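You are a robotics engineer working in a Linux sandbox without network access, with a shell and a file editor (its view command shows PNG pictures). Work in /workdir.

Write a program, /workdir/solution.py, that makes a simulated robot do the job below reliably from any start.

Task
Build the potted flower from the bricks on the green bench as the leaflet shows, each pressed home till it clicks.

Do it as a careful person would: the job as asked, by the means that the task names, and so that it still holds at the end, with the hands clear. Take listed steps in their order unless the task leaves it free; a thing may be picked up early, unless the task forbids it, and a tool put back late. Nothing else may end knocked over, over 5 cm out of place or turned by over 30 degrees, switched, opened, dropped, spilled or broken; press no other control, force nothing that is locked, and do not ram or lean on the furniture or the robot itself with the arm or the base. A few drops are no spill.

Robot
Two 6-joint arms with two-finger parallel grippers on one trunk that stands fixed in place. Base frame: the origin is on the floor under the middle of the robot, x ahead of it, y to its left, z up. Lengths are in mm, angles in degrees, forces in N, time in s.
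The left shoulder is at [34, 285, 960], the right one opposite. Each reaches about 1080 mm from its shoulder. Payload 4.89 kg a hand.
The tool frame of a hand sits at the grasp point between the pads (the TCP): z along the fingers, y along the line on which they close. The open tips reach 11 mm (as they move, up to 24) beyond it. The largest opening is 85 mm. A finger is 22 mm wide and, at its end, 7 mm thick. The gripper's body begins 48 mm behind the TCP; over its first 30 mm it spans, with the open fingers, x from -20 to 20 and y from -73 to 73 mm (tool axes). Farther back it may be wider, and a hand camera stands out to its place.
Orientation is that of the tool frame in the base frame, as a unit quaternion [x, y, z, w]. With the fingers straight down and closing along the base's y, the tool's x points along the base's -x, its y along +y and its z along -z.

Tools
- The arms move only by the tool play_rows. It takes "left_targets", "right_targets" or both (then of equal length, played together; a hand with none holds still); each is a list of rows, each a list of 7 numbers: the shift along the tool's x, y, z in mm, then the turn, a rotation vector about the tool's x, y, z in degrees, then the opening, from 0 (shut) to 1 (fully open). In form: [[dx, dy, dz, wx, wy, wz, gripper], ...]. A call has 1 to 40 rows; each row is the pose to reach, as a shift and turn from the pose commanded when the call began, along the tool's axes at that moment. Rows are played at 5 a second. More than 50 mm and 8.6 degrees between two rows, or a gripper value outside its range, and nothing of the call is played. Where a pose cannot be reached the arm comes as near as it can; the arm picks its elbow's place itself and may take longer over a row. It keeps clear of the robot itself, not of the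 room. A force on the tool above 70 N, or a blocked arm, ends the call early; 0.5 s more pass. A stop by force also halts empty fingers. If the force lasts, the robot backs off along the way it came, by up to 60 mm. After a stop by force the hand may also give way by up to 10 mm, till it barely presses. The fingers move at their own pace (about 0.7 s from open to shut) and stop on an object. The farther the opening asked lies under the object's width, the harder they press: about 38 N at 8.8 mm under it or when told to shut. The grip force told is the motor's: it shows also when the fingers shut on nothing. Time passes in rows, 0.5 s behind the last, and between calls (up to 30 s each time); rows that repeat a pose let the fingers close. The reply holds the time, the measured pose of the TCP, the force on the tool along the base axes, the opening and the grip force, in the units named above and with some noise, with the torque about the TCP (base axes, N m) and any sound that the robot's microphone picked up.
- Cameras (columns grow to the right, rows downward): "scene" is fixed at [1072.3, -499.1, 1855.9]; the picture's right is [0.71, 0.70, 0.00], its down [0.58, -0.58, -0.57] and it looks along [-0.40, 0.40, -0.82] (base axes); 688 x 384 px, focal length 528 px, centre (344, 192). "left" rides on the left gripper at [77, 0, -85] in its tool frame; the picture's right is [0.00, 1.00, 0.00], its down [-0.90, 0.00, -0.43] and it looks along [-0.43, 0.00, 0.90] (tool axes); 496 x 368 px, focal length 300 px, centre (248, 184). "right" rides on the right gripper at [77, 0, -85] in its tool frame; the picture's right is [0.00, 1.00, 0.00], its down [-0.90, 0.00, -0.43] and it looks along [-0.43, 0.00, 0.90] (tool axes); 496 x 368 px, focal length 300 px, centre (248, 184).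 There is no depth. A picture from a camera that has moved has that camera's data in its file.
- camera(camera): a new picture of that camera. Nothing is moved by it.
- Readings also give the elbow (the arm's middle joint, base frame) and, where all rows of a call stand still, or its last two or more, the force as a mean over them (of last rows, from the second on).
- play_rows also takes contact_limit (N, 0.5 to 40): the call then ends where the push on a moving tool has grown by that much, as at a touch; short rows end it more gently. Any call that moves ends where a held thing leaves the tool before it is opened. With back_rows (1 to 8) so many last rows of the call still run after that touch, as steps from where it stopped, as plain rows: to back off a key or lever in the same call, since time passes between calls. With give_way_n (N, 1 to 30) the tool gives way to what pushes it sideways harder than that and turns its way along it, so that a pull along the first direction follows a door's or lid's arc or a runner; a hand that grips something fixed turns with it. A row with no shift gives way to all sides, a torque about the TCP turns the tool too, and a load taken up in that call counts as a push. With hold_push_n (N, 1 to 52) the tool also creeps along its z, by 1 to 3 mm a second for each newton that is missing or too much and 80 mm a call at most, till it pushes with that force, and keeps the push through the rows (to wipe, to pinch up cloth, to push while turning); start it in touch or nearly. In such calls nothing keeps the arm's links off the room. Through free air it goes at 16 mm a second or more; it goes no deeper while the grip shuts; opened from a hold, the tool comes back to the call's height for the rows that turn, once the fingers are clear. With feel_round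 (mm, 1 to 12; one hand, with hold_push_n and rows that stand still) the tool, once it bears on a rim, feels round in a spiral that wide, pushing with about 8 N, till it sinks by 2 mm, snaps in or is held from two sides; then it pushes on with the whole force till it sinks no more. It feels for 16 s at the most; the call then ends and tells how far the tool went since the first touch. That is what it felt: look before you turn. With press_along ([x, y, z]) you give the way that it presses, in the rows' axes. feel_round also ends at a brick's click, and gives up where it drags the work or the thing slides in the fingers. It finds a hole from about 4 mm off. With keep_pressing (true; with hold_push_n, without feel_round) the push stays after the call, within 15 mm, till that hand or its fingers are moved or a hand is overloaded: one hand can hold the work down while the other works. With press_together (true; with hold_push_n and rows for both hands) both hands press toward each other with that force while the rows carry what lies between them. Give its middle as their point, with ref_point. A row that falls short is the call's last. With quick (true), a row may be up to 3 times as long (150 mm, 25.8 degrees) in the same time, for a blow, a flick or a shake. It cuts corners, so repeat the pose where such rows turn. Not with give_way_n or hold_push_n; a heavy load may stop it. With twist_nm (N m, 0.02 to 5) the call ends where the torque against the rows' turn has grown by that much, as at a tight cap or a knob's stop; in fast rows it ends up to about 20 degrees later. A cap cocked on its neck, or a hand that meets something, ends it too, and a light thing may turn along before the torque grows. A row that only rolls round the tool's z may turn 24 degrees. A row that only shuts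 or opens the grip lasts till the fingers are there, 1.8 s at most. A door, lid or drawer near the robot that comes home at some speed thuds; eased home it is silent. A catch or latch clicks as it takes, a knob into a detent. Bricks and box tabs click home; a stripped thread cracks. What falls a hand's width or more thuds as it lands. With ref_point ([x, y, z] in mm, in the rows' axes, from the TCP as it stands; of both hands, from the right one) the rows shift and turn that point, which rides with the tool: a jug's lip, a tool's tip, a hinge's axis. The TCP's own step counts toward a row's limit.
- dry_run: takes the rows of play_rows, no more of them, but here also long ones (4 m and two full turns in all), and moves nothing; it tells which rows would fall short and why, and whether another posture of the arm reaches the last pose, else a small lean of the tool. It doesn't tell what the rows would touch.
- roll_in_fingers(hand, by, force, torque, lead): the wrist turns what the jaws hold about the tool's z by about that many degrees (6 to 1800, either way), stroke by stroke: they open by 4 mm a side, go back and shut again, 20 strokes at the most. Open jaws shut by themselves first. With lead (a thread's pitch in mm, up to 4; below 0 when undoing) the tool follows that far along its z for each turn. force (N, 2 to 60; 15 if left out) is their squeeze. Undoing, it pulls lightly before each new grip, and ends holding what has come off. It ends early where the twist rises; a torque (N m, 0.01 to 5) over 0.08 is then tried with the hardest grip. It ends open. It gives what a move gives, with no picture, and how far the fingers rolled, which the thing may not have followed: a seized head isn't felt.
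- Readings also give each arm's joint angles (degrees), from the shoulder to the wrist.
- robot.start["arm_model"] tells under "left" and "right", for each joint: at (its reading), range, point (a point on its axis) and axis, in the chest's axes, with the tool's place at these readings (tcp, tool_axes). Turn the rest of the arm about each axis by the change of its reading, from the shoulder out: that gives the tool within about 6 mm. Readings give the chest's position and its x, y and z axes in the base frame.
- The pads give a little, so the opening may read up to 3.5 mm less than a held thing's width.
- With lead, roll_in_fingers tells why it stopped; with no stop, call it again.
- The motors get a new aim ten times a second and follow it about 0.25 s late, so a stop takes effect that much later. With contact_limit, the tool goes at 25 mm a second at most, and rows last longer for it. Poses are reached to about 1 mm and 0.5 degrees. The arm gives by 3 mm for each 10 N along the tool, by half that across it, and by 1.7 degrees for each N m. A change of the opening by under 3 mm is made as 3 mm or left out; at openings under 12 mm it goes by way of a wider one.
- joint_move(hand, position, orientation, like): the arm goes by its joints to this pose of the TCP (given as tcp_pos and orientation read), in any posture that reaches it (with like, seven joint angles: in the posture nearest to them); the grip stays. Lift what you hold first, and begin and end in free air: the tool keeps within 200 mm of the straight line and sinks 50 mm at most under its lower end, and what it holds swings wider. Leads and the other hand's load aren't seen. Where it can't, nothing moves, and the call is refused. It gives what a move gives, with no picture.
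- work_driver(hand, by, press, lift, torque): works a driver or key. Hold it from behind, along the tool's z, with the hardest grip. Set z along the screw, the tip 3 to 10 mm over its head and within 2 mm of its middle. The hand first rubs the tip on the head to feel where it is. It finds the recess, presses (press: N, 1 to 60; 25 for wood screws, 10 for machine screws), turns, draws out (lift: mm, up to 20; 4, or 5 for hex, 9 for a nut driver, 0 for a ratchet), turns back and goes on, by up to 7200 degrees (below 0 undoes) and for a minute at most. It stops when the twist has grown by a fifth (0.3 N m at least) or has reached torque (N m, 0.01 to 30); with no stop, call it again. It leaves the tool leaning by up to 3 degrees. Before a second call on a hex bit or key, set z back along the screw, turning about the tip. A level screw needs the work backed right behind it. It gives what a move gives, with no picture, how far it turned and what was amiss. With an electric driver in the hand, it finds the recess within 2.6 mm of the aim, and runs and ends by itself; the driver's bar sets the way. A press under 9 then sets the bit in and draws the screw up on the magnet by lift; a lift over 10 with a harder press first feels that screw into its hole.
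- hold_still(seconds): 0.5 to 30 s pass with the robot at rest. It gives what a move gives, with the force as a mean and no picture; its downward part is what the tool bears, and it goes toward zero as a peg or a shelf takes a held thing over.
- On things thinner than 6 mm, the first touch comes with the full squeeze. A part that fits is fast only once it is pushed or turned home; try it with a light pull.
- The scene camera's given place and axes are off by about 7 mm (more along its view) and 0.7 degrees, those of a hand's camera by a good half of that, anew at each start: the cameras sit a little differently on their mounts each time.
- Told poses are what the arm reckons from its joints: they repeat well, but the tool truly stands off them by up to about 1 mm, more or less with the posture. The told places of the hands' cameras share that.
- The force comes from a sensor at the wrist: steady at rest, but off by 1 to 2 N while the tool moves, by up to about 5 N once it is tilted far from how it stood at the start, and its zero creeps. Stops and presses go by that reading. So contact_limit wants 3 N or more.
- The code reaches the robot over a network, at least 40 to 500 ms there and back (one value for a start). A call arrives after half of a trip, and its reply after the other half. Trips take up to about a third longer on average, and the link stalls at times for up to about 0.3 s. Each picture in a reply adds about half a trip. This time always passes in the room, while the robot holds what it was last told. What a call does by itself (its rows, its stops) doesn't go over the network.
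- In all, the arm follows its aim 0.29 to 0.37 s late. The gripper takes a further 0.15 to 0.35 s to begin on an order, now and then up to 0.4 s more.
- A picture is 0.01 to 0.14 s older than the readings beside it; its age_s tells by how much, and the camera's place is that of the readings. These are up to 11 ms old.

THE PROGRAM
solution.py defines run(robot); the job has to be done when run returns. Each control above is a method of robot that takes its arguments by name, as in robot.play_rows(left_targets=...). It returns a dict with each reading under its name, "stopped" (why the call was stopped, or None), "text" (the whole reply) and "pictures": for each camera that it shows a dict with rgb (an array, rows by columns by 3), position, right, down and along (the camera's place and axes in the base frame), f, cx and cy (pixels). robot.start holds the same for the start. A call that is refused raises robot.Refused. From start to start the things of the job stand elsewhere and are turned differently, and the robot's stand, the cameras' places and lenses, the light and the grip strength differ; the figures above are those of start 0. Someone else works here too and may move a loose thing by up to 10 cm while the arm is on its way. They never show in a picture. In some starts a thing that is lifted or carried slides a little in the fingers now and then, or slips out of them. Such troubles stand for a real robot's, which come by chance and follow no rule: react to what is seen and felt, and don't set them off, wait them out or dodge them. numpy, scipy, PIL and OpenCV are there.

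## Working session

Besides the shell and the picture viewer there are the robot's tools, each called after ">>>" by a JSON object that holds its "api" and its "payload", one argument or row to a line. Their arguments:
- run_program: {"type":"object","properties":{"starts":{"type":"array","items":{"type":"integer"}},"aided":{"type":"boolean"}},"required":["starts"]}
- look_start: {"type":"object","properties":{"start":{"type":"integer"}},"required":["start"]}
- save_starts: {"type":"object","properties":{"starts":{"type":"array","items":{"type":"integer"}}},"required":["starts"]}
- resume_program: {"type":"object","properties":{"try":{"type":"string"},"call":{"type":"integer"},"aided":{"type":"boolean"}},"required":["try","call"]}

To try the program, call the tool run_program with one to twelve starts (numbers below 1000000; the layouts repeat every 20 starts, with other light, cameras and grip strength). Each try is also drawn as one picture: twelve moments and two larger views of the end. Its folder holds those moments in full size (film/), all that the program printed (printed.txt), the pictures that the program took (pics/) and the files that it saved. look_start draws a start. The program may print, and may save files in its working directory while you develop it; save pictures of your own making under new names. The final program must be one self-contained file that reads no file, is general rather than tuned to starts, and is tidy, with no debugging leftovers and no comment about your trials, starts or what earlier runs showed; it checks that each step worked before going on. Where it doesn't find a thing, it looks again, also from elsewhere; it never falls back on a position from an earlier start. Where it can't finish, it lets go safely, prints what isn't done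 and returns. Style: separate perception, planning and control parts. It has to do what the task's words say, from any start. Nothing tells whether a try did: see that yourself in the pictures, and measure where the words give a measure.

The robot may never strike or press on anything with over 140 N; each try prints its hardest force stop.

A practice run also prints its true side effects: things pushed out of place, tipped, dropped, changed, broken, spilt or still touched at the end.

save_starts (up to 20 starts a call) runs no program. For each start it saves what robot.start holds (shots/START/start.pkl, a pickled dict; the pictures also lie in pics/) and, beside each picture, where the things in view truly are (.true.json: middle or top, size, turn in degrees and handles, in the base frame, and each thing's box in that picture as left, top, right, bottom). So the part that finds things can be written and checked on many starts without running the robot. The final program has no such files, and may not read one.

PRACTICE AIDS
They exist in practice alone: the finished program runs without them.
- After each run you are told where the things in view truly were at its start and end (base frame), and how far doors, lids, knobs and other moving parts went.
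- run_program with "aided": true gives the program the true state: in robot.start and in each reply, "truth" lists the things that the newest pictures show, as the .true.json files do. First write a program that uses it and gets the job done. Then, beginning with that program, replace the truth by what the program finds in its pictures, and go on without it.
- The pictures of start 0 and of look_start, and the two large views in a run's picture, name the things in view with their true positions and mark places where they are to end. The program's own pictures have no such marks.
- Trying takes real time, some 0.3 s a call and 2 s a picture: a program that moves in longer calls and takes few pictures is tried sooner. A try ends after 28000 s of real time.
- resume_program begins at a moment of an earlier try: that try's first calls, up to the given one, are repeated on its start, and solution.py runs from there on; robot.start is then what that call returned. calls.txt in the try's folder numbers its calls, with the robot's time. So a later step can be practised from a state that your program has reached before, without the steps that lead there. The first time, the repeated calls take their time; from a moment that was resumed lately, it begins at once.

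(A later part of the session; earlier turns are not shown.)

View /tmp/m.png

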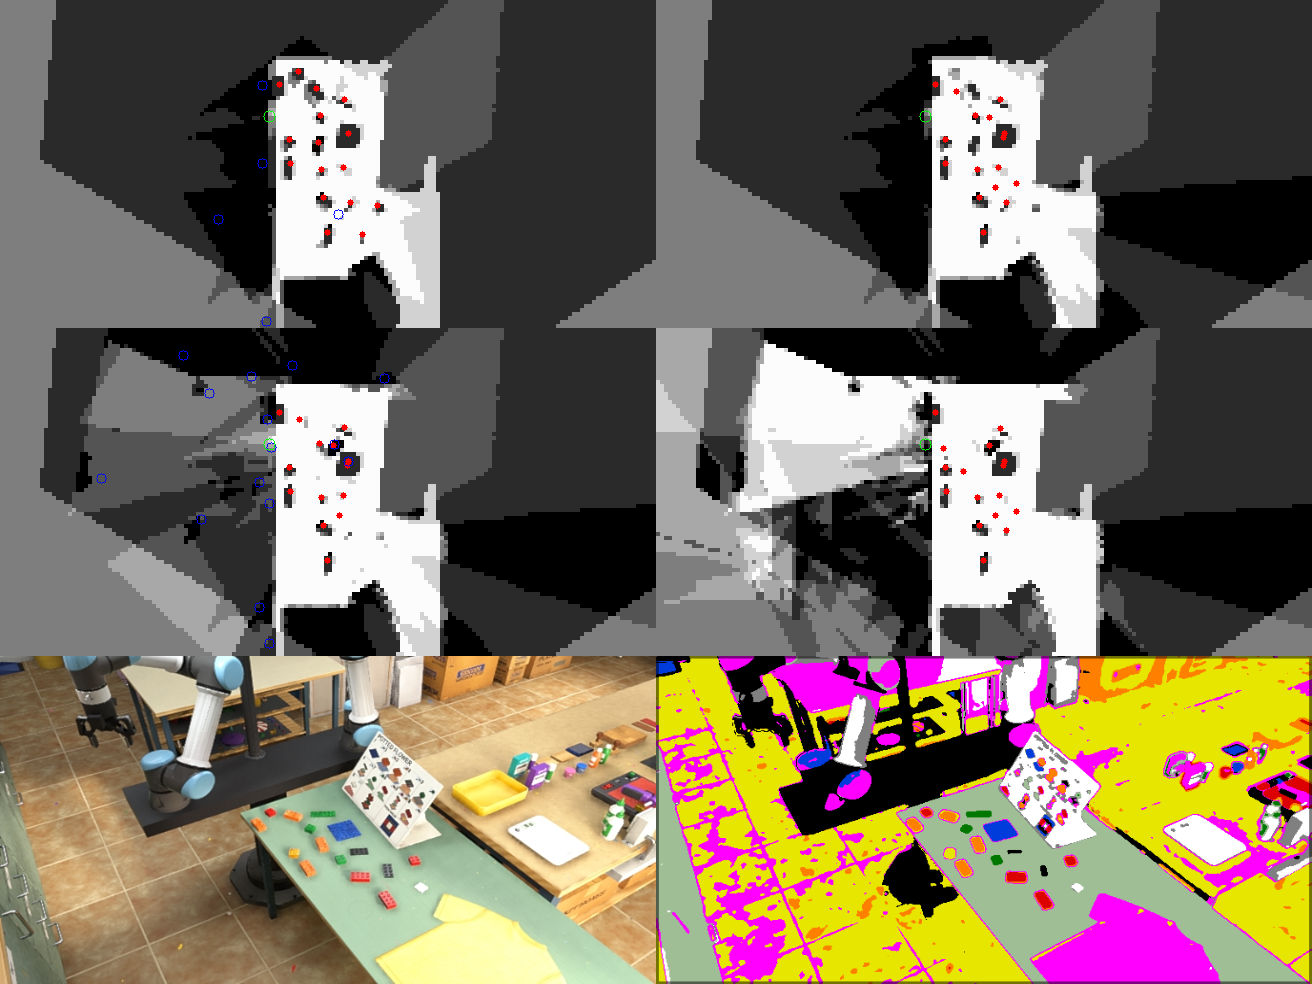

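```bash
cd /workdir; wc -l src/*.py; cat dev/make.sh; cat src/a_model.py
```

```text
   300 src/a_model.py
   403 src/b_see.py
    56 src/b_see2.py
   519 src/b_see3.py
   505 src/c_plan.py
   120 src/d_control.py
   532 src/e_job.py
  2435 total
#!/bin/bash
cd /workdir; cat src/a_model.py src/b_see.py src/b_see2.py src/b_see3.py src/c_plan.py src/d_control.py src/e_job.py "$@" > solution.py; python3 -c "import ast;ast.parse(open('solution.py').read())"; wc -l solution.py
"""Builds the potted flower of the brick leaflet.

The file has five parts: what is known beforehand (bricks, leaflet, robot), perception, planning,
control, and the job itself. Lengths are in mm, angles in degrees, forces in N; a pose is a 4 x 4 matrix.
"""
from collections import defaultdict, namedtuple
from copy import copy
from dataclasses import dataclass
from functools import cached_property, lru_cache
from heapq import nsmallest
from itertools import islice, pairwise, product
from operator import itemgetter

import cv2
import numpy as np
from scipy.optimize import least_squares
from scipy.spatial.transform import Rotation

# ======================================================================================================
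# What is known beforehand
# ======================================================================================================

PITCH, PLAY = 16.0, 0.2
BRICK, PLATE = 19.2, 6.4
STUD_HEIGHT, STUD_RADII, BEVEL = 4.2, (4.65, 2.85), 0.15
WALL, TUBE_RADII = 3.0, (6.6, 4.8)
USUAL_BENCH_HEIGHT = 740.0


def stud_grid(long, wide):
    return PITCH * np.array([(i - (long - 1) / 2, j - (wide - 1) / 2)
                             for i in range(long) for j in range(wide)]).reshape(-1, 2)


class Kind(namedtuple("Kind", "colour long wide height studded")):
    """A sort of part. Its frame sits in the middle of its underside, x along its length, z up."""

    @property
    def size(self):
        return np.array([self.long * PITCH - PLAY, self.wide * PITCH - PLAY, self.height])

    @property
    def top(self):
        return self.height + STUD_HEIGHT * self.studded

    @property
    def studs(self):
        return stud_grid(self.long, self.wide * self.studded)

    @property
    def tubes(self):
        return stud_grid(self.long - 1, self.wide - 1)

    @property
    def symmetry(self):
        """The smallest turn about its upright that leaves it looking the same."""
        return 90 if self.long == self.wide else 180

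    def __str__(self):
        sort = "brick" if self.height == BRICK else "plate" if self.studded else "tile"
        return f"{self.colour} {self.wide}x{self.long} {sort}"


BASE = Kind("blue", 6, 6, PLATE, True)
POT = Kind("orange", 4, 2, BRICK, True)
SOIL = Kind("black", 4, 2, PLATE, True)
STEM = Kind("green", 2, 2, BRICK, True)
LEAVES = Kind("green", 6, 2, PLATE, True)
LONG_PETAL = Kind("red", 4, 2, BRICK, True)
SHORT_PETAL = Kind("red", 2, 2, BRICK, True)
HEART = Kind("yellow", 2, 2, BRICK, True)
CAP = Kind("white", 2, 2, PLATE, False)

# The leaflet's steps 2 to 11, layer on layer over the base plate: (kind, x, y in studs, turn).
LAYERS = (
    ((POT, 0, -1, 0), (POT, 0, 1, 0)),
    ((POT, -1, 0, 90), (POT, 1, 0, 90)),
    ((SOIL, 0, -1, 0), (SOIL, 0, 1, 0)),
    ((STEM, 0, 0, 0),),
    ((LEAVES, 0, 0, 0),),
    ((STEM, 0, 0, 0),),
    ((LONG_PETAL, 0, 0, 0),),
    ((HEART, 0, 0, 0), (SHORT_PETAL, -2, 0, 0), (SHORT_PETAL, 2, 0, 0)),
    ((LONG_PETAL, 0, 0, 0),),
    ((CAP, 0, 0, 0),),
)

LEAFLET_WIDTH, LEAFLET_HEIGHT, LEAFLET_DEPTH, LEAFLET_LEAN = 420.0, 297.0, 193.0, 27.0

ARM_FOOT = {"right": np.array([60.0, -420.0, 960.0]), "left": np.array([60.0, 420.0, 960.0])}
ARM_INWARD = {"right": 1.0, "left": -1.0}
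UPPER_ARM, FOREARM, WRIST_ASIDE, WRIST_AHEAD, WRIST_TO_TCP = 425.0, 392.0, 136.0, 100.0, 242.0
FLANGE_TO_TCP, FLANGE_RADIUS = 117.0, 42.0
FULL_OPENING, FINGER_WIDTH = 85.0, 22.0
CORNERS = np.array([(x, y, z) for x in (-1, 1) for y in (-1, 1) for z in (-1, 1)])
CAMERA_MOUNT = np.array([[0, -0.90251, -0.43067, 76.9], [1, 0, 0, 0], [0, -0.43067, 0.90251, -84.3], [0, 0, 0, 1]])


def tip_reach(opening):
    """How far the fingertips stand beyond the TCP: they swing on links as they close."""
    return np.sqrt(57.5 ** 2 - (opening / 2 - 5.5) ** 2) - 33.1


def pose(position=(0, 0, 0), turn=(0, 0, 0)):
    """A pose from a position and a rotation vector."""
    result = np.eye(4)
    result[:3, :3] = cv2.Rodrigues(np.radians(np.array(turn, float)))[0]
    result[:3, 3] = position
    return result


def level_pose(x, y, z, yaw):
    return pose((x, y, z), (0, 0, yaw))


def shifted(start, shift):
    """The same pose, moved along the base axes."""
    return pose(shift) @ start


def inverse(frame):
    return np.linalg.inv(frame)


def carry(frame, points):
    return np.asarray(points) @ frame[:3, :3].T + frame[:3, 3]


def heading(vector):
    return np.degrees(np.arctan2(vector[..., 1], vector[..., 0]))


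def wrap(angle, period=360.0):
    return (angle + period / 2) % period - period / 2


def distance(first, second):
    return np.linalg.norm(first[:3, 3] - second[:3, 3])


def turn_between(first, second):
    return np.degrees(np.arccos(np.clip((np.sum(first[:3, :3] * second[:3, :3]) - 1) / 2, -1, 1)))


def tool_pose(position, yaw, tilt=0.0):
    """Fingers down, turned by yaw, then tilted about their closing line; a positive tilt lifts the camera.

    Arrays of positions and angles give a stack of poses.
    """
    x, y, z, yaw, tilt = np.broadcast_arrays(*np.moveaxis(position, -1, 0), np.radians(yaw), np.radians(tilt))
    cos, sin, down, lean, zero = np.cos(yaw), np.sin(yaw), -np.cos(tilt), np.sin(tilt), np.zeros(x.shape)
    rows = np.array([[down * cos, -sin, -lean * cos, x], [down * sin, cos, -lean * sin, y],
                     [lean, zero, down, z], [zero, zero, zero, zero + 1]])
    return np.moveaxis(rows, (0, 1), (-2, -1))


def yaw_and_tilt(tool):
    yaw = heading(tool[:3, 1]) - 90
    return yaw, np.degrees(np.arctan2(tool[2, 0], -tool[2, 2]))


@lru_cache(maxsize=None)
def hand_balls(opening):
    """Balls (x, y, z, radius in the tool frame) that cover the fingers, and those that cover the rest."""
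    half, tip = opening / 2, tip_reach(opening)
    fingers = [(x, side * (half + radius), tip - back, radius) for side in (-1, 1)
               for back, radius in ((3.5, 3.5), (9, 4), (15, 5), (22, 6), (30, 7))
               for x in np.linspace(radius - 11, 11 - radius, 4)]
    joint, knuckle = np.array([half + 22, tip - 51]), np.array([59, -80])
    body = [(x, side * y, z, 10) for side in (-1, 1) for x in (-9, 9)
            for y, z in [(half + 11, tip - 40)] + [joint + (knuckle - joint) * t for t in (0, 0.33, 0.66, 1)]]
    body += [(0, y, -70, 22) for y in (-36, -12, 12, 36)] + [(0, 0, -100, 39), (50, 0, -105, 20)]
    body += [(84, y, -97, 27) for y in (-10, 10)] + [(-48, y, z, 12) for y in (-9, 9) for z in (-92, -113)]
    return np.array(fingers), np.array(body, float)


def leaflet_boxes(foot, margin):
    """The leaning board and the prop behind it; their frame is in the middle of the board's lower edge."""
    board = foot @ pose(turn=(-LEAFLET_LEAN, 0, 0)) @ pose((0, 2, LEAFLET_HEIGHT / 2))
    prop = foot @ pose((0, LEAFLET_DEPTH - 55, 75))
    return [(board, np.array([LEAFLET_WIDTH / 2, 2, LEAFLET_HEIGHT / 2]) + margin),
            (prop, np.array([LEAFLET_WIDTH / 2, 55, 75]) + margin)]


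def stand_boxes(side):
    """What a hand may meet of the robot itself: the beam, the post on it, and the other arm when it is parked."""
    return [(pose((0, 0, 905)), np.array([140, 560, 65])), (pose((0, 0, 1050)), np.array([70, 70, 450])),
            (pose((50, 440 * ARM_INWARD[side], 1200)), np.array([200, 170, 260]))]


def corners_of(box):
    frame, half = box
    return carry(frame, CORNERS * half)


def box_gaps(centres, radii, boxes, ample):
    """For each row of balls: the least gap between them and any of the boxes, but no more than `ample`."""
    gaps, radii = np.full(centres.shape[:2], ample), np.broadcast_to(radii, centres.shape[:2])
    low, high = (centres - radii[..., None] - ample), (centres + radii[..., None] + ample)
    least, most = low.min((0, 1), initial=np.inf), high.max((0, 1), initial=-np.inf)
    for frame, half in boxes:
        middle, extent = frame[:3, 3], np.abs(frame[:3, :3]) @ half
        if (least < middle + extent).all() and (most > middle - extent).all():
            near = (low[..., 2] < middle[2] + extent[2]) & (low[..., 0] < middle[0] + extent[0])
            outside = np.abs((centres[near] - middle) @ frame[:3, :3]) - half
            apart = np.linalg.norm(np.maximum(outside, 0), axis=1) + np.minimum(outside.max(1), 0)
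            gaps[near] = np.minimum(gaps[near], apart - radii[near])
    return gaps.min(1)


Slot = namedtuple("Slot", "step kind place")


def leaflet_slots():
    """Where each part belongs in the base plate's frame, in building order."""
    slots, floor = [], BASE.height
    for step, layer in enumerate(LAYERS, start=2):
        slots += [Slot(step, kind, level_pose(x * PITCH, y * PITCH, floor, turn)) for kind, x, y, turn in layer]
        floor += layer[0][0].height
    return slots


def studs_under(number):
    """The studs that a slot's part goes onto, in the slot's frame."""
    slot = SLOTS[number]
    below = [part for part in assembly(inverse(slot.place), number) if abs(part.pose[2, 3] + part.kind.height) < 1]
    studs = np.vstack([carry(part.pose, np.pad(part.kind.studs, ((0, 0), (0, 1)))) for part in below])
    return studs[(np.abs(studs[:, :2]) < slot.kind.size[:2] / 2).all(1), :2]


SLOTS = leaflet_slots()
KINDS = tuple(dict.fromkeys(slot.kind for slot in SLOTS))


@dataclass(eq=False)
class Part:
    """`blur` tells how coarse the picture was in which it was found, in mm for each pixel."""

    kind: Kind
    pose: np.ndarray
    blur: float = 1.0

    @property
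    def middle(self):
        return carry(self.pose, (0, 0, self.kind.height / 2))

    @property
    def upright(self):
        return self.pose[2, 2] > 0.99

    @cached_property
    def box(self):
        """Its bounds with the studs, as (pose of the middle, half sizes)."""
        half = np.append(self.kind.size[:2], self.kind.top) / 2
        return self.pose @ pose((0, 0, half[2])), half

    @property
    def lowest(self):
        return corners_of(self.box)[:, 2].min()

    def stands_on(self, height):
        return self.upright and abs(self.pose[2, 3] - height) < 2.5


def put_down(part, height):
    """The part raised or lowered till it lies on a level top."""
    return Part(part.kind, shifted(part.pose, (0, 0, height - part.lowest)))


def part_balls(part):
    """Balls that cover a part's top and underside."""
    half = part.kind.size[:2] / 2 - 3
    grid = [(x, y, z) for x in np.linspace(-1, 1, 2 * part.kind.long + 1) * half[0]
            for y in np.linspace(-1, 1, 3) * half[1] for z in (3.0, part.kind.top - 3)]
    return np.c_[carry(part.pose, grid), np.full(len(grid), 3.0)]


def is_over(part, others, within):
    """Whether a part would meet one of the others if it sank by so much."""
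    balls = part_balls(part)
    lowered = balls[:, :3] - np.outer(np.linspace(within / 3, within, 3), (0, 0, 1))[:, None]
    return box_gaps(lowered, balls[:, 3], [other.box for other in others], 1.0).min() < 0


def moved(parts, frame):
    return [Part(part.kind, frame @ part.pose) for part in parts]


def assembly(base_pose, count):
    """The base plate with the first so many parts on it."""
    return [Part(BASE, base_pose)] + [Part(slot.kind, base_pose @ slot.place) for slot in SLOTS[:count]]


class Trouble(Exception):
    """A step that did not work out; the job decides what to try next."""


# A picture that makes no sense may also upset the sums; that is dealt with like any other trouble.
SETBACKS = (Trouble, ValueError, IndexError, cv2.error)
```

```bash
cd /workdir; cat src/e_job.py | head -520
```

```text
# ======================================================================================================
# The job
# ======================================================================================================

HOVER, TEST_LIFTS, MOST_PROUD = STUD_HEIGHT + 1.6, (7.0, 13.0), 2.5
WELL_AIMED, ON_BEVELS, MOST_HOPS = 0.5, STUD_HEIGHT - 1.1, 4
NUDGES = [(0, 0), (0, 0), (0.9, 0), (-0.9, 0), (0, 0.9), (0, -0.9), (1.8, 0), (-1.8, 0)]
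SHARP_ENOUGH = 1.4
MOST_LOOKS, MOST_TROUBLES, MOST_ROUNDS = 12, 14, 40
CLICKED, SLID, NEITHER = range(3)


class Job:
    def __init__(self, robot):
        self.robot = robot
        self.top = Worktop()
        self.hands = {side: Hand(robot, side) for side in ARM_FOOT}
        self.hand = self.hands[BUILDER]
        self.held, self.held_is_seen = None, False
        self.held_width, self.held_opening = 0.0, 0.0
        self.early_pictures = []
        self.failed_grasps = []
        self.search_is_due, self.may_press = False, False

    # Moving and looking

    @property
    def room(self):
        return Room(self.top, self.hand.side)

    def route(self, goal, opening=None):
        return self.room.route(self.hand.pose, goal, max(self.hand.opening, opening or 0), self.held)

    def travel(self, goal, opening=None):
        way = self.route(goal, opening)
        if way is None:
            raise Trouble("there is no clear way to the next place")
        self.hand.follow(way, opening)

    def switch_to(self, side):
        if side != self.hand.side:
            self.travel(PARKING[self.hand.side])
            self.hand = self.hands[side]

    def look(self):
        view, in_hand = self.hand.view(), []
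        if self.held:
            found = held_pose(view, self.held)
            self.held_is_seen = found is not None
            self.held = Part(self.held.kind, found) if self.held_is_seen else self.held
            in_hand = moved([self.held], view.tool)
        self.top.take_in(view, in_hand)
        if self.early_pictures is not None:
            self.early_pictures.append((view.picture, view.opening))
        return view

    def look_from(self, tools):
        """Looks from the first of these poses that the builder can go to with room to spare; None if there is none."""
        self.switch_to(BUILDER)
        opening = None if self.held else FULL_OPENING
        for tool in tools[self.room.gap(tools, FULL_OPENING, self.held) > 15][:15]:
            way = self.route(tool, opening)
            if way:
                self.hand.follow(way, opening)
                return self.look()
        return None

    def overview(self):
        return View(self.robot.camera(camera="scene")["pictures"]["scene"])

    def examine(self, clue):
        """Looks closely, and from several sides if need be, at something that may be a missing part."""
        top, spot, eyes, outlines = self.top, clue.spot, [], []
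        while len(eyes) < 4 and len(outlines) < 3:
            view = self.look_from(close_ups(spot, self.hand.pose, eyes))
            if view is None or clue.colour not in [kind.colour for kind in top.missing()]:
                return
            eyes.append(view.camera[:3, 3])
            outline = top.outline_near(view, clue.colour, spot)
            if outline:
                outlines.append(outline)
                spot = meeting_point(outlines, top.spot_behind(view, outline.middle))
            elif not outlines and (len(eyes) > 1 or spot[2] < top.height + 15):
                return
        if len(outlines) > 1:
            top.add_stray(outlines, clue.colour, spot)

    def search(self, is_found, lowest=0.0, clues_after=MOST_LOOKS):
        """Looks from one place after another till the test holds; tells whether it came to hold."""
        top, visited, examined = self.top, [], []
        for count in range(MOST_LOOKS):
            if is_found():
                return True
            wanted = [kind.colour for kind in top.missing()]
            clues = [clue for clue in top.clues if clue.colour in wanted and not any(
                clue.colour == old.colour and np.linalg.norm(clue.spot - old.spot) < 40 for old in examined)]
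            if clues and count >= clues_after:
                examined.append(clues[-1])
                top.clues = [clue for clue in top.clues if clue is not clues[-1]]
                self.examine(clues[-1])
                continue
            if len(visited) in (4, 8) and not self.held:
                self.switch_to(BUILDER)
                if self.route(PARKING[BUILDER]):
                    self.travel(PARKING[BUILDER])
                top.take_overview(self.overview())
            view = self.look_from(vantages(top, self.hand.pose, visited, lowest))
            if view is None:
                break
            visited.append(view.tool)
        return is_found()

    # Getting ready

    def prepare(self):
        top = self.top
        for hand in self.hands.values():
            hand.rise(max(0.0, top.height + ABOVE_LEAFLET + 90 - hand.height))
            hand.follow(glide(hand.side, hand.pose, PARKING[hand.side]), FULL_OPENING)
        overview = self.overview()
        top.note_bench(overview)
        if not self.search(lambda: self.place_leaflet(overview, 0.5 if len(self.early_pictures) < 4 else 0.25),
                           ABOVE_LEAFLET):
            print("The leaflet is nowhere in sight.")
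        top.take_overview(overview)
        if not any(self.attempt(self.calibrate_camera) for _ in range(4)):
            raise Trouble("the base plate could not be seen well enough")
        top.loose, top.clues, top.looked[:] = [], [], 0
        for view in self.early_views():
            top.take_in(view)
        self.attempt(lambda: self.search(lambda: not top.missing(), clues_after=3))
        if self.place_leaflet(overview, 0.25):
            if max(leaflet_share(view, top.leaflet) for view in self.early_views()) > 0.15:
                top.leaflet_margin = np.array([20.0, 7.0, 10.0])
        self.early_pictures = None
        orient_base(top)

    def early_views(self):
        return (View(picture, self.hand.camera_fix, opening) for picture, opening in self.early_pictures)

    def place_leaflet(self, overview, least_share):
        leaflet, share = find_leaflet([overview, *self.early_views()], self.top.height)
        if share > least_share:
            self.top.leaflet = leaflet
        return share > least_share

    def calibrate_camera(self):
        """Feels the bench's height, and learns from close views of the base plate how the camera sits."""
        top, hand, views = self.top, self.hand, []
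        if self.search(lambda: top.base is not None):
            for tool in calibration_poses(top):
                if self.route(tool, FULL_OPENING):
                    self.travel(tool, FULL_OPENING)
                    views.append(self.look())
            self.feel_bench()
            hand.camera_fix = calibrate(views, top.base)
        if hand.camera_fix is None:
            top.base, top.looked[:] = None, 0
            raise Trouble("the base plate does not show clearly")

    def feel_bench(self):
        """Touches one free spot after another till the two lowest agree on the bench's height."""
        top, hand, tried, heights = self.top, self.hand, [], []
        for spot in free_spots(top, 50, top.base[:3, 3])[:300]:
            tool = tool_pose(spot + (0, 0, tip_reach(0)), facing_yaw(BUILDER, spot))
            above = shifted(tool, (0, 0, LOOK_HEIGHT))
            if (len(tried) < 5 and all(np.linalg.norm(spot - other) > 60 for other in tried)
                    and self.room.gap_from_above([tool], 0)[0] > 15 and self.route(above)):
                tried.append(spot)
                self.travel(above, 0)
                if hand.feel(shifted(tool, (0, 0, -LIFT))):
                    heights = sorted([*heights, hand.height - tip_reach(hand.opening)])[:2]
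                hand.move(above)
                print("   bench", spot, np.round(heights, 1))  # DEBUG
                if len(heights) == 2 and np.ptp(heights) < 2:
                    return top.set_height(np.mean(heights))
        raise Trouble("the bench's height could not be felt")

    # Taking parts and setting them down

    def pick(self, planned):
        """Takes a part, after a last look at it from close by."""
        self.switch_to(planned.side)
        top, hand, kind = self.top, self.hand, planned.part.kind
        self.failed_grasps.append(planned.tool)
        self.travel(shifted(planned.tool, (0, 0, LOOK_HEIGHT)), planned.opening)
        view = self.look()
        grasp = regrasp(top, planned)
        if grasp is None:
            top.doubt(planned.part)
            raise Trouble(f"the {kind} is not as it was")
        top.loose.remove(grasp.part)
        top.add_clue(kind.colour, grasp.part.middle)
        self.lower_fingers(grasp, hand.as_seen_in(view, grasp.tool))
        hand.set_fingers(0)
        if not grasp.width - 4 < hand.opening < grasp.breadth + 3:
            hand.set_fingers(grasp.opening)
            raise Trouble(f"the fingers did not close on the {kind}")
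        self.held, self.held_width, self.held_opening = as_held(grasp), max(grasp.width, hand.opening), hand.opening
        if is_on_plant(top, grasp.part) and not self.comes_off_plant():
            self.let_go()
            self.may_press = True
            raise Trouble(f"the {kind} sticks to the plant")
        self.failed_grasps.pop()
        top.clues.pop()
        hand.rise(LIFT)

    def lower_fingers(self, grasp, tool):
        """Brings the open fingers down beside a part; for a low grip they feel for the bench."""
        hand = self.hand
        hand.move(shifted(tool, (0, 0, 24)), within=0.8)
        if fingertip_height(grasp.tool, grasp.width) < self.top.height + 2:
            lengthening = (tip_reach(grasp.width) - tip_reach(hand.opening)) * -tool[2, 2]
            expected = tool[2, 3] - lengthening - (fingertip_height(grasp.tool, grasp.width) - self.top.height)
            if not hand.feel(shifted(tool, (0, 0, -7 - lengthening))) or abs(hand.height - expected) > 3.5:
                raise Trouble(f"the fingers did not reach the bench beside the {grasp.part.kind}")
            hand.move(shifted(tool, (0, 0, hand.height - expected)), within=0.4)
        elif hand.feel(tool):
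            raise Trouble(f"a finger met something on the way down to the {grasp.part.kind}")

    def check_hold(self):
        if self.hand.opening < self.held_opening - 2.5:
            raise Trouble(f"the fingers have lost their hold on the {self.held.kind}")

    def sticks_to_plant(self):
        """Raises the held part bit by bit; if the plant comes along, sets both down again."""
        hand, start, views = self.hand, self.hand.pose, [self.hand.view()]
        for height in TEST_LIFTS:
            hand.rise(height)
            views.append(hand.view())
            if plant_came_along(*views[-2:], self.top, self.held):
                hand.feel(shifted(start, (0, 0, -LIFT - 5)))
                return True
        return False

    def comes_off_plant(self):
        """Lifts the held part off the plant; one that has caught on the wrong studs is pried off."""
        top, hand = self.top, self.hand
        if not self.sticks_to_plant():
            return True
        if lies_in_slot(top, moved([self.held], hand.pose)[0]):
            return False
        print(f"Prying the {self.held.kind} off the plant.")
        hand.pry(prying_poses(top, hand.side, hand.pose, self.held, self.held_width))
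        return not self.sticks_to_plant()

    def let_go(self):
        self.hand.set_fingers(self.held_width + OPENING_SPARE)
        self.held = None

    def leave_part(self):
        """Lets go of the held part where it is, and looks how it has come to lie."""
        part = moved([self.held], self.hand.pose)[0]
        self.let_go()
        self.top.hint(part.middle, 80)
        self.top.add_clue(part.kind.colour, part.middle)
        self.search_is_due = True
        self.hand.rise(LOOK_HEIGHT)
        self.look()

    def find_landing(self):
        """The nearest place to set the held part down, with its studs as near to upright as the arm allows."""
        hand, held = self.hand, self.held
        for tilt, _ in [*righting_tilts(held), (0, 0)]:
            for tool in islice(landings(self.top, hand.side, held, self.held_width, hand.pose, tilt), 30):
                if self.route(shifted(tool, (0, 0, LIFT))):
                    return tool
        raise Trouble(f"there is no place to put the {held.kind} down")

    def set_down(self, tool):
        """Sets the held part down on the bench with the tool about at this pose, or elsewhere if it is not free."""
        top, hand = self.top, self.hand
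        for is_last in (False, False, True):
            spot = np.append(carry(tool, self.held.middle)[:2], top.height)
            self.travel(shifted(tool, (0, 0, LIFT)))
            self.look()
            tool = landing(self.held, self.held_width, spot, *yaw_and_tilt(tool))
            if is_last or self.room.gap_from_above([tool], self.held_width + OPENING_SPARE, self.held, 0)[0] > 1:
                hand.feel(shifted(tool, (0, 0, -8)))
                self.check_hold()
                if is_last or hand.height < tool[2, 3] + 4.5:
                    break
                hand.rise(LIFT)
            top.cluttered |= cells_near(spot, 25)
            tool = self.find_landing()
        self.leave_part()

    # Setting parts in

    def aim(self):
        """Brings the held part over its slot and looks; gives the tool's pose with the part pressed home."""
        top, hand = self.top, self.hand
        for _ in range(5):
            options = seatings(top, top.built, self.held, self.held_width)
            if not options:
                raise Trouble(f"the {self.held.kind} cannot be set in as it is held")
            turn, tool, _ = min(options, key=lambda option: awkwardness(*option[1:])
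                                + turn_between(hand.pose, option[1]) / 150)
            self.travel(shifted(tool, (0, 0, LIFT)))
            view = self.look()
            if not self.held_is_seen or not is_held_square(self.held):
                raise Trouble(f"the {self.held.kind} has slid in the fingers")
            if top.plant_is_fresh:
                seated = seat_pose(view, top, moved([self.held], view.tool)) @ turn @ inverse(self.held.pose)
                if distance(seated, tool) < 8 and turn_between(seated, tool) < 5:
                    return hand.as_seen_in(view, seated)
            elif not self.search(lambda: top.plant_is_fresh):
                break
        raise Trouble("the plant cannot be made out")

    def lower_onto_studs(self, seated):
        """Comes down beside any neighbour, closes up to it, and feels for the studs till it rests squarely on them."""
        hand, aside = self.hand, neighbour_clearance(self.top)
        hand.move(shifted(seated, aside + (0, 0, LIFT)))
        if hand.feel(shifted(seated, aside + (0, 0, HOVER))):
            raise Trouble(f"the {self.held.kind} met something above its slot")
        for _ in range(MOST_HOPS):
            hand.move(shifted(seated, (0, 0, HOVER)), within=0.25)
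            if not hand.feel(shifted(seated, (0, 0, -2)), 4):
                raise Trouble(f"the {self.held.kind} did not meet the studs")
            miss = (hand.pose - seated)[:3, 3]
            print(f"   touch {miss.round(1)}")  # DEBUG
            if np.hypot(*miss[:2]) < WELL_AIMED or miss[2] < ON_BEVELS:
                break
        self.check_hold()

    def press_in(self, seated):
        """One try at pressing the held part home; tells whether it clicked, slid in the fingers, or did neither."""
        hand = self.hand
        hand.click_heights = []
        self.lower_onto_studs(seated)
        print(f"   first {hand.height - seated[2, 3]:.1f}")  # DEBUG
        for _ in range(2):
            if not hand.press_home(seated[2, 3], *push_range(self.top.built)):
                print(f"   slid {hand.height - seated[2, 3]:.1f} {np.round(np.array(hand.click_heights) - seated[2, 3], 1)}")  # DEBUG
                return SLID
            print(f"   end {hand.height - seated[2, 3]:.1f} {np.round(np.array(hand.click_heights) - seated[2, 3], 1)}")  # DEBUG
            if hand.has_clicked_at(seated[2, 3]):
                return CLICKED
        return NEITHER

    def set_in(self):
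        """Presses the held part home in the next slot; one that slides or sticks is left there for the fingertips."""
        self.may_press = True
        for nudge in NUDGES:
            seated = self.aim() @ pose((*nudge, 0))
            outcome = self.press_in(seated)
            if outcome == CLICKED:
                self.let_go()
                self.hand.move(shifted(seated, (0, 0, LOOK_HEIGHT)))
                return self.count_in(MOST_PROUD)
            has_sunk = self.hand.height < seated[2, 3] + HOME_WITHIN
            if outcome == SLID or self.sticks_to_plant():
                return self.leave_part()
            if has_sunk:
                raise Trouble(f"the {self.held.kind} has slid in the fingers")
            self.hand.move(shifted(seated, (0, 0, LIFT)))
        raise Trouble(f"the {self.held.kind} does not find the studs")

    def press_with_fingertips(self, number):
        """Presses on top of a slot's part, and feels whether it has gone down all the way."""
        self.switch_to(BUILDER)
        hand = self.hand
        hand.click_heights, tools = [], pressing_poses(self.top, number, hand.pose)
        self.travel(shifted(tools[0], (0, 0, LIFT)), 0)
        for tool in tools:
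            hand.move(shifted(tool, (0, 0, hand.height - tool[2, 3])))
            if hand.feel(shifted(tool, (0, 0, -3))) and hand.height < tool[2, 3] + 2 * STUD_HEIGHT:
                hand.press_home(tool[2, 3], *push_range(number))
            is_down = abs(hand.height - tool[2, 3]) < HOME_WITHIN
            print(f"   fingertips {hand.height - tool[2, 3]:.1f} {np.round(np.array(hand.click_heights) - tool[2, 3], 1)}")  # DEBUG
            hand.rise(12)
            if is_down and hand.has_clicked_at(tool[2, 3]):
                break
        hand.move(shifted(tools[0], (0, 0, LOOK_HEIGHT)), FULL_OPENING)
        if not is_down:
            self.look()
            raise Trouble(f"the {SLOTS[number].kind} does not go home")

    def count_in(self, most_proud):
        """Counts the next slot as filled, unless views of the plant show it empty or its part standing too high."""
        top, number, slot, eyes, denials = self.top, self.top.built, SLOTS[self.top.built], [], 0
        top.built += 1
        view = self.look()
        while view and denials < 2:
            part, match = part_in_slot(view, top.base, number)
            print("   confirm", top.plant_is_fresh, np.round(match, 2), (part.pose - top.plant[-1].pose)[2, 3].round(1))  # DEBUG
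            if top.plant_is_fresh and is_borne_out(match):
                if part.pose[2, 3] < top.plant[-1].pose[2, 3] + most_proud:
                    break
                top.built -= 1
                top.loose.append(part)
                raise Trouble(f"the {slot.kind} stands too high")
            denials += top.plant_is_fresh and match.edges < 0.55
            eyes.append(view.camera[:3, 3])
            view = len(eyes) < 3 and self.look_from(close_ups(part.middle, self.hand.pose, eyes))
        if denials > 1:
            top.hint(top.base[:3, 3], 130)
            top.built -= 1
            raise Trouble(f"the {slot.kind} is not in its slot")
        print(f"Step {slot.step}: the {slot.kind} is pressed home.")

    # The order of work

    def transfer(self, parts):
        """Brings one of these parts, or one in their way, to where the builder can take it; False if it cannot."""
        plan = best_transfer(self.top, parts, {**PARKING, self.hand.side: self.hand.pose}, self.failed_grasps)
        if plan:
            print(f"Moving the {plan.grasp.part.kind} to where it is easier to take.")
            print("  ", round(plan.cost, 1), plan.grasp.side, tuple(plan.grasp.style), plan.grasp.part.middle.round(), plan.grasp.part.pose[:3, 2].round(2), plan.landing[:3, 3].round(), np.round(yaw_and_tilt(plan.landing)))  # DEBUG
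            self.pick(plan.grasp)
            self.set_down(plan.landing)
        return plan is not None

    def tidy(self):
        """Deals with a part that lies awkwardly, while the plant is not yet in the way; False if there is none."""
        awkward = [part for part in self.top.loose if not is_handy(self.top, part, part)]
        if self.transfer(awkward):
            return True
        for part in awkward:
            if part.blur > SHARP_ENOUGH:
                part.blur = SHARP_ENOUGH
                self.look_from(close_ups(part.middle, self.hand.pose, []))
                return True
        return False

    def fetch(self, candidates):
        """Sets one of these parts in the next slot or, if none can be taken for that, brings one to hand."""
        top = self.top
        options = [(cost + discredit(grasp, self.failed_grasps), grasp) for part in candidates
                   for cost, grasp in direct_grasps(top, part, top.built, top.parts(part))]
        if options:
            self.pick(min(options, key=itemgetter(0))[1])
            self.set_in()
        elif not self.transfer(candidates):
            for part in candidates:
                top.doubt(part)
            top.looked *= 0.5
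            top.caution *= 0.6
            raise Trouble(f"no {(candidates or [SLOTS[top.built]])[0].kind} can be taken")

    def advance(self, may_tidy):
        """Does the next useful thing; whatever lies loose on the plant comes first."""
        top, kind = self.top, SLOTS[self.top.built].kind
        if self.search_is_due or not any(part.kind == kind for part in top.loose):
            top.suspect_plant()
            self.search(lambda: not top.missing(), clues_after=1)
            self.search_is_due = False
        strays = [part for part in top.loose if is_on_plant(top, part)]
        unpressed = [part for part in strays if self.may_press and lies_in_slot(top, part)]
        if unpressed:
            self.may_press = False
            self.press_with_fingertips(top.built)
            top.loose.remove(unpressed[0])
            self.count_in(np.inf)
        elif strays or not (may_tidy and self.tidy()):
            self.fetch(strays or [part for part in top.loose if part.kind == kind])

    def recover(self):
        """Leaves the hand empty and in free air."""
        top, hand = self.top, self.hand
        hand.rest(1.0)
        if self.held and hand.opening < self.held_width - 9:
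            print(f"The {self.held.kind} has slipped out of the fingers.")
            print("  ", hand.pose[:3, 3].round())  # DEBUG
            top.hint(hand.pose[:3, 3], 150)
            self.held = None
        if self.held:
            self.held_opening = hand.opening
            self.look()
            if is_on_plant(top, moved([self.held], hand.pose)[0]) and self.sticks_to_plant():
                self.leave_part()
        if self.room.gap([hand.pose], hand.opening, self.held, 0)[0] < 20 or hand.height < top.height + 120:
            hand.rise(LIFT)
        if self.held:
            self.set_down(self.find_landing())

    def attempt(self, step):
        """Runs a step and tells whether it went without trouble; after trouble it clears up as far as it can."""
        for is_first, action in ((True, step), (False, self.recover), (False, self.recover), (False, self.recover)):
            try:
                action()
                return is_first
            except SETBACKS as trouble:
                print(f"Trouble: {trouble}.")
                if not isinstance(trouble, Trouble): print("CRASH", __import__("traceback").format_exc())  # DEBUG
                self.search_is_due = True
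        if self.held:
            raise Trouble(f"the {self.held.kind} cannot be put down")
        return False

    def build(self):
        top = self.top
        self.prepare()
        while top.built < len(SLOTS):
            built, troubles, top.caution, top.cluttered[:] = top.built, 0, 1.0, False
            for count in range(MOST_ROUNDS):
                may_tidy = troubles < MOST_TROUBLES / 2 and count < MOST_ROUNDS / 2
                troubles += not self.attempt(lambda: self.advance(may_tidy))
                if top.built != built or troubles == MOST_TROUBLES:
                    break
            if top.built == built:
                raise Trouble(f"the {SLOTS[built].kind} of step {SLOTS[built].step} could not be set in")
        if self.hands[BUILDER].has_heard_pop:
            print("A joint may have sprung, so the flower gets a last press from the top.")
            self.press_with_fingertips(len(SLOTS) - 1)

    def withdraw(self):
        """Lets go of anything still held, as low as it will go, and takes the arm out of the way."""
        hand = self.hand
        if self.held:
            hand.feel(shifted(hand.pose, (0, 0, max(-115.0, self.top.height - hand.height))))
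            self.let_go()
            hand.rise(LOOK_HEIGHT)
        self.travel(PARKING[hand.side])


def run(robot):
```

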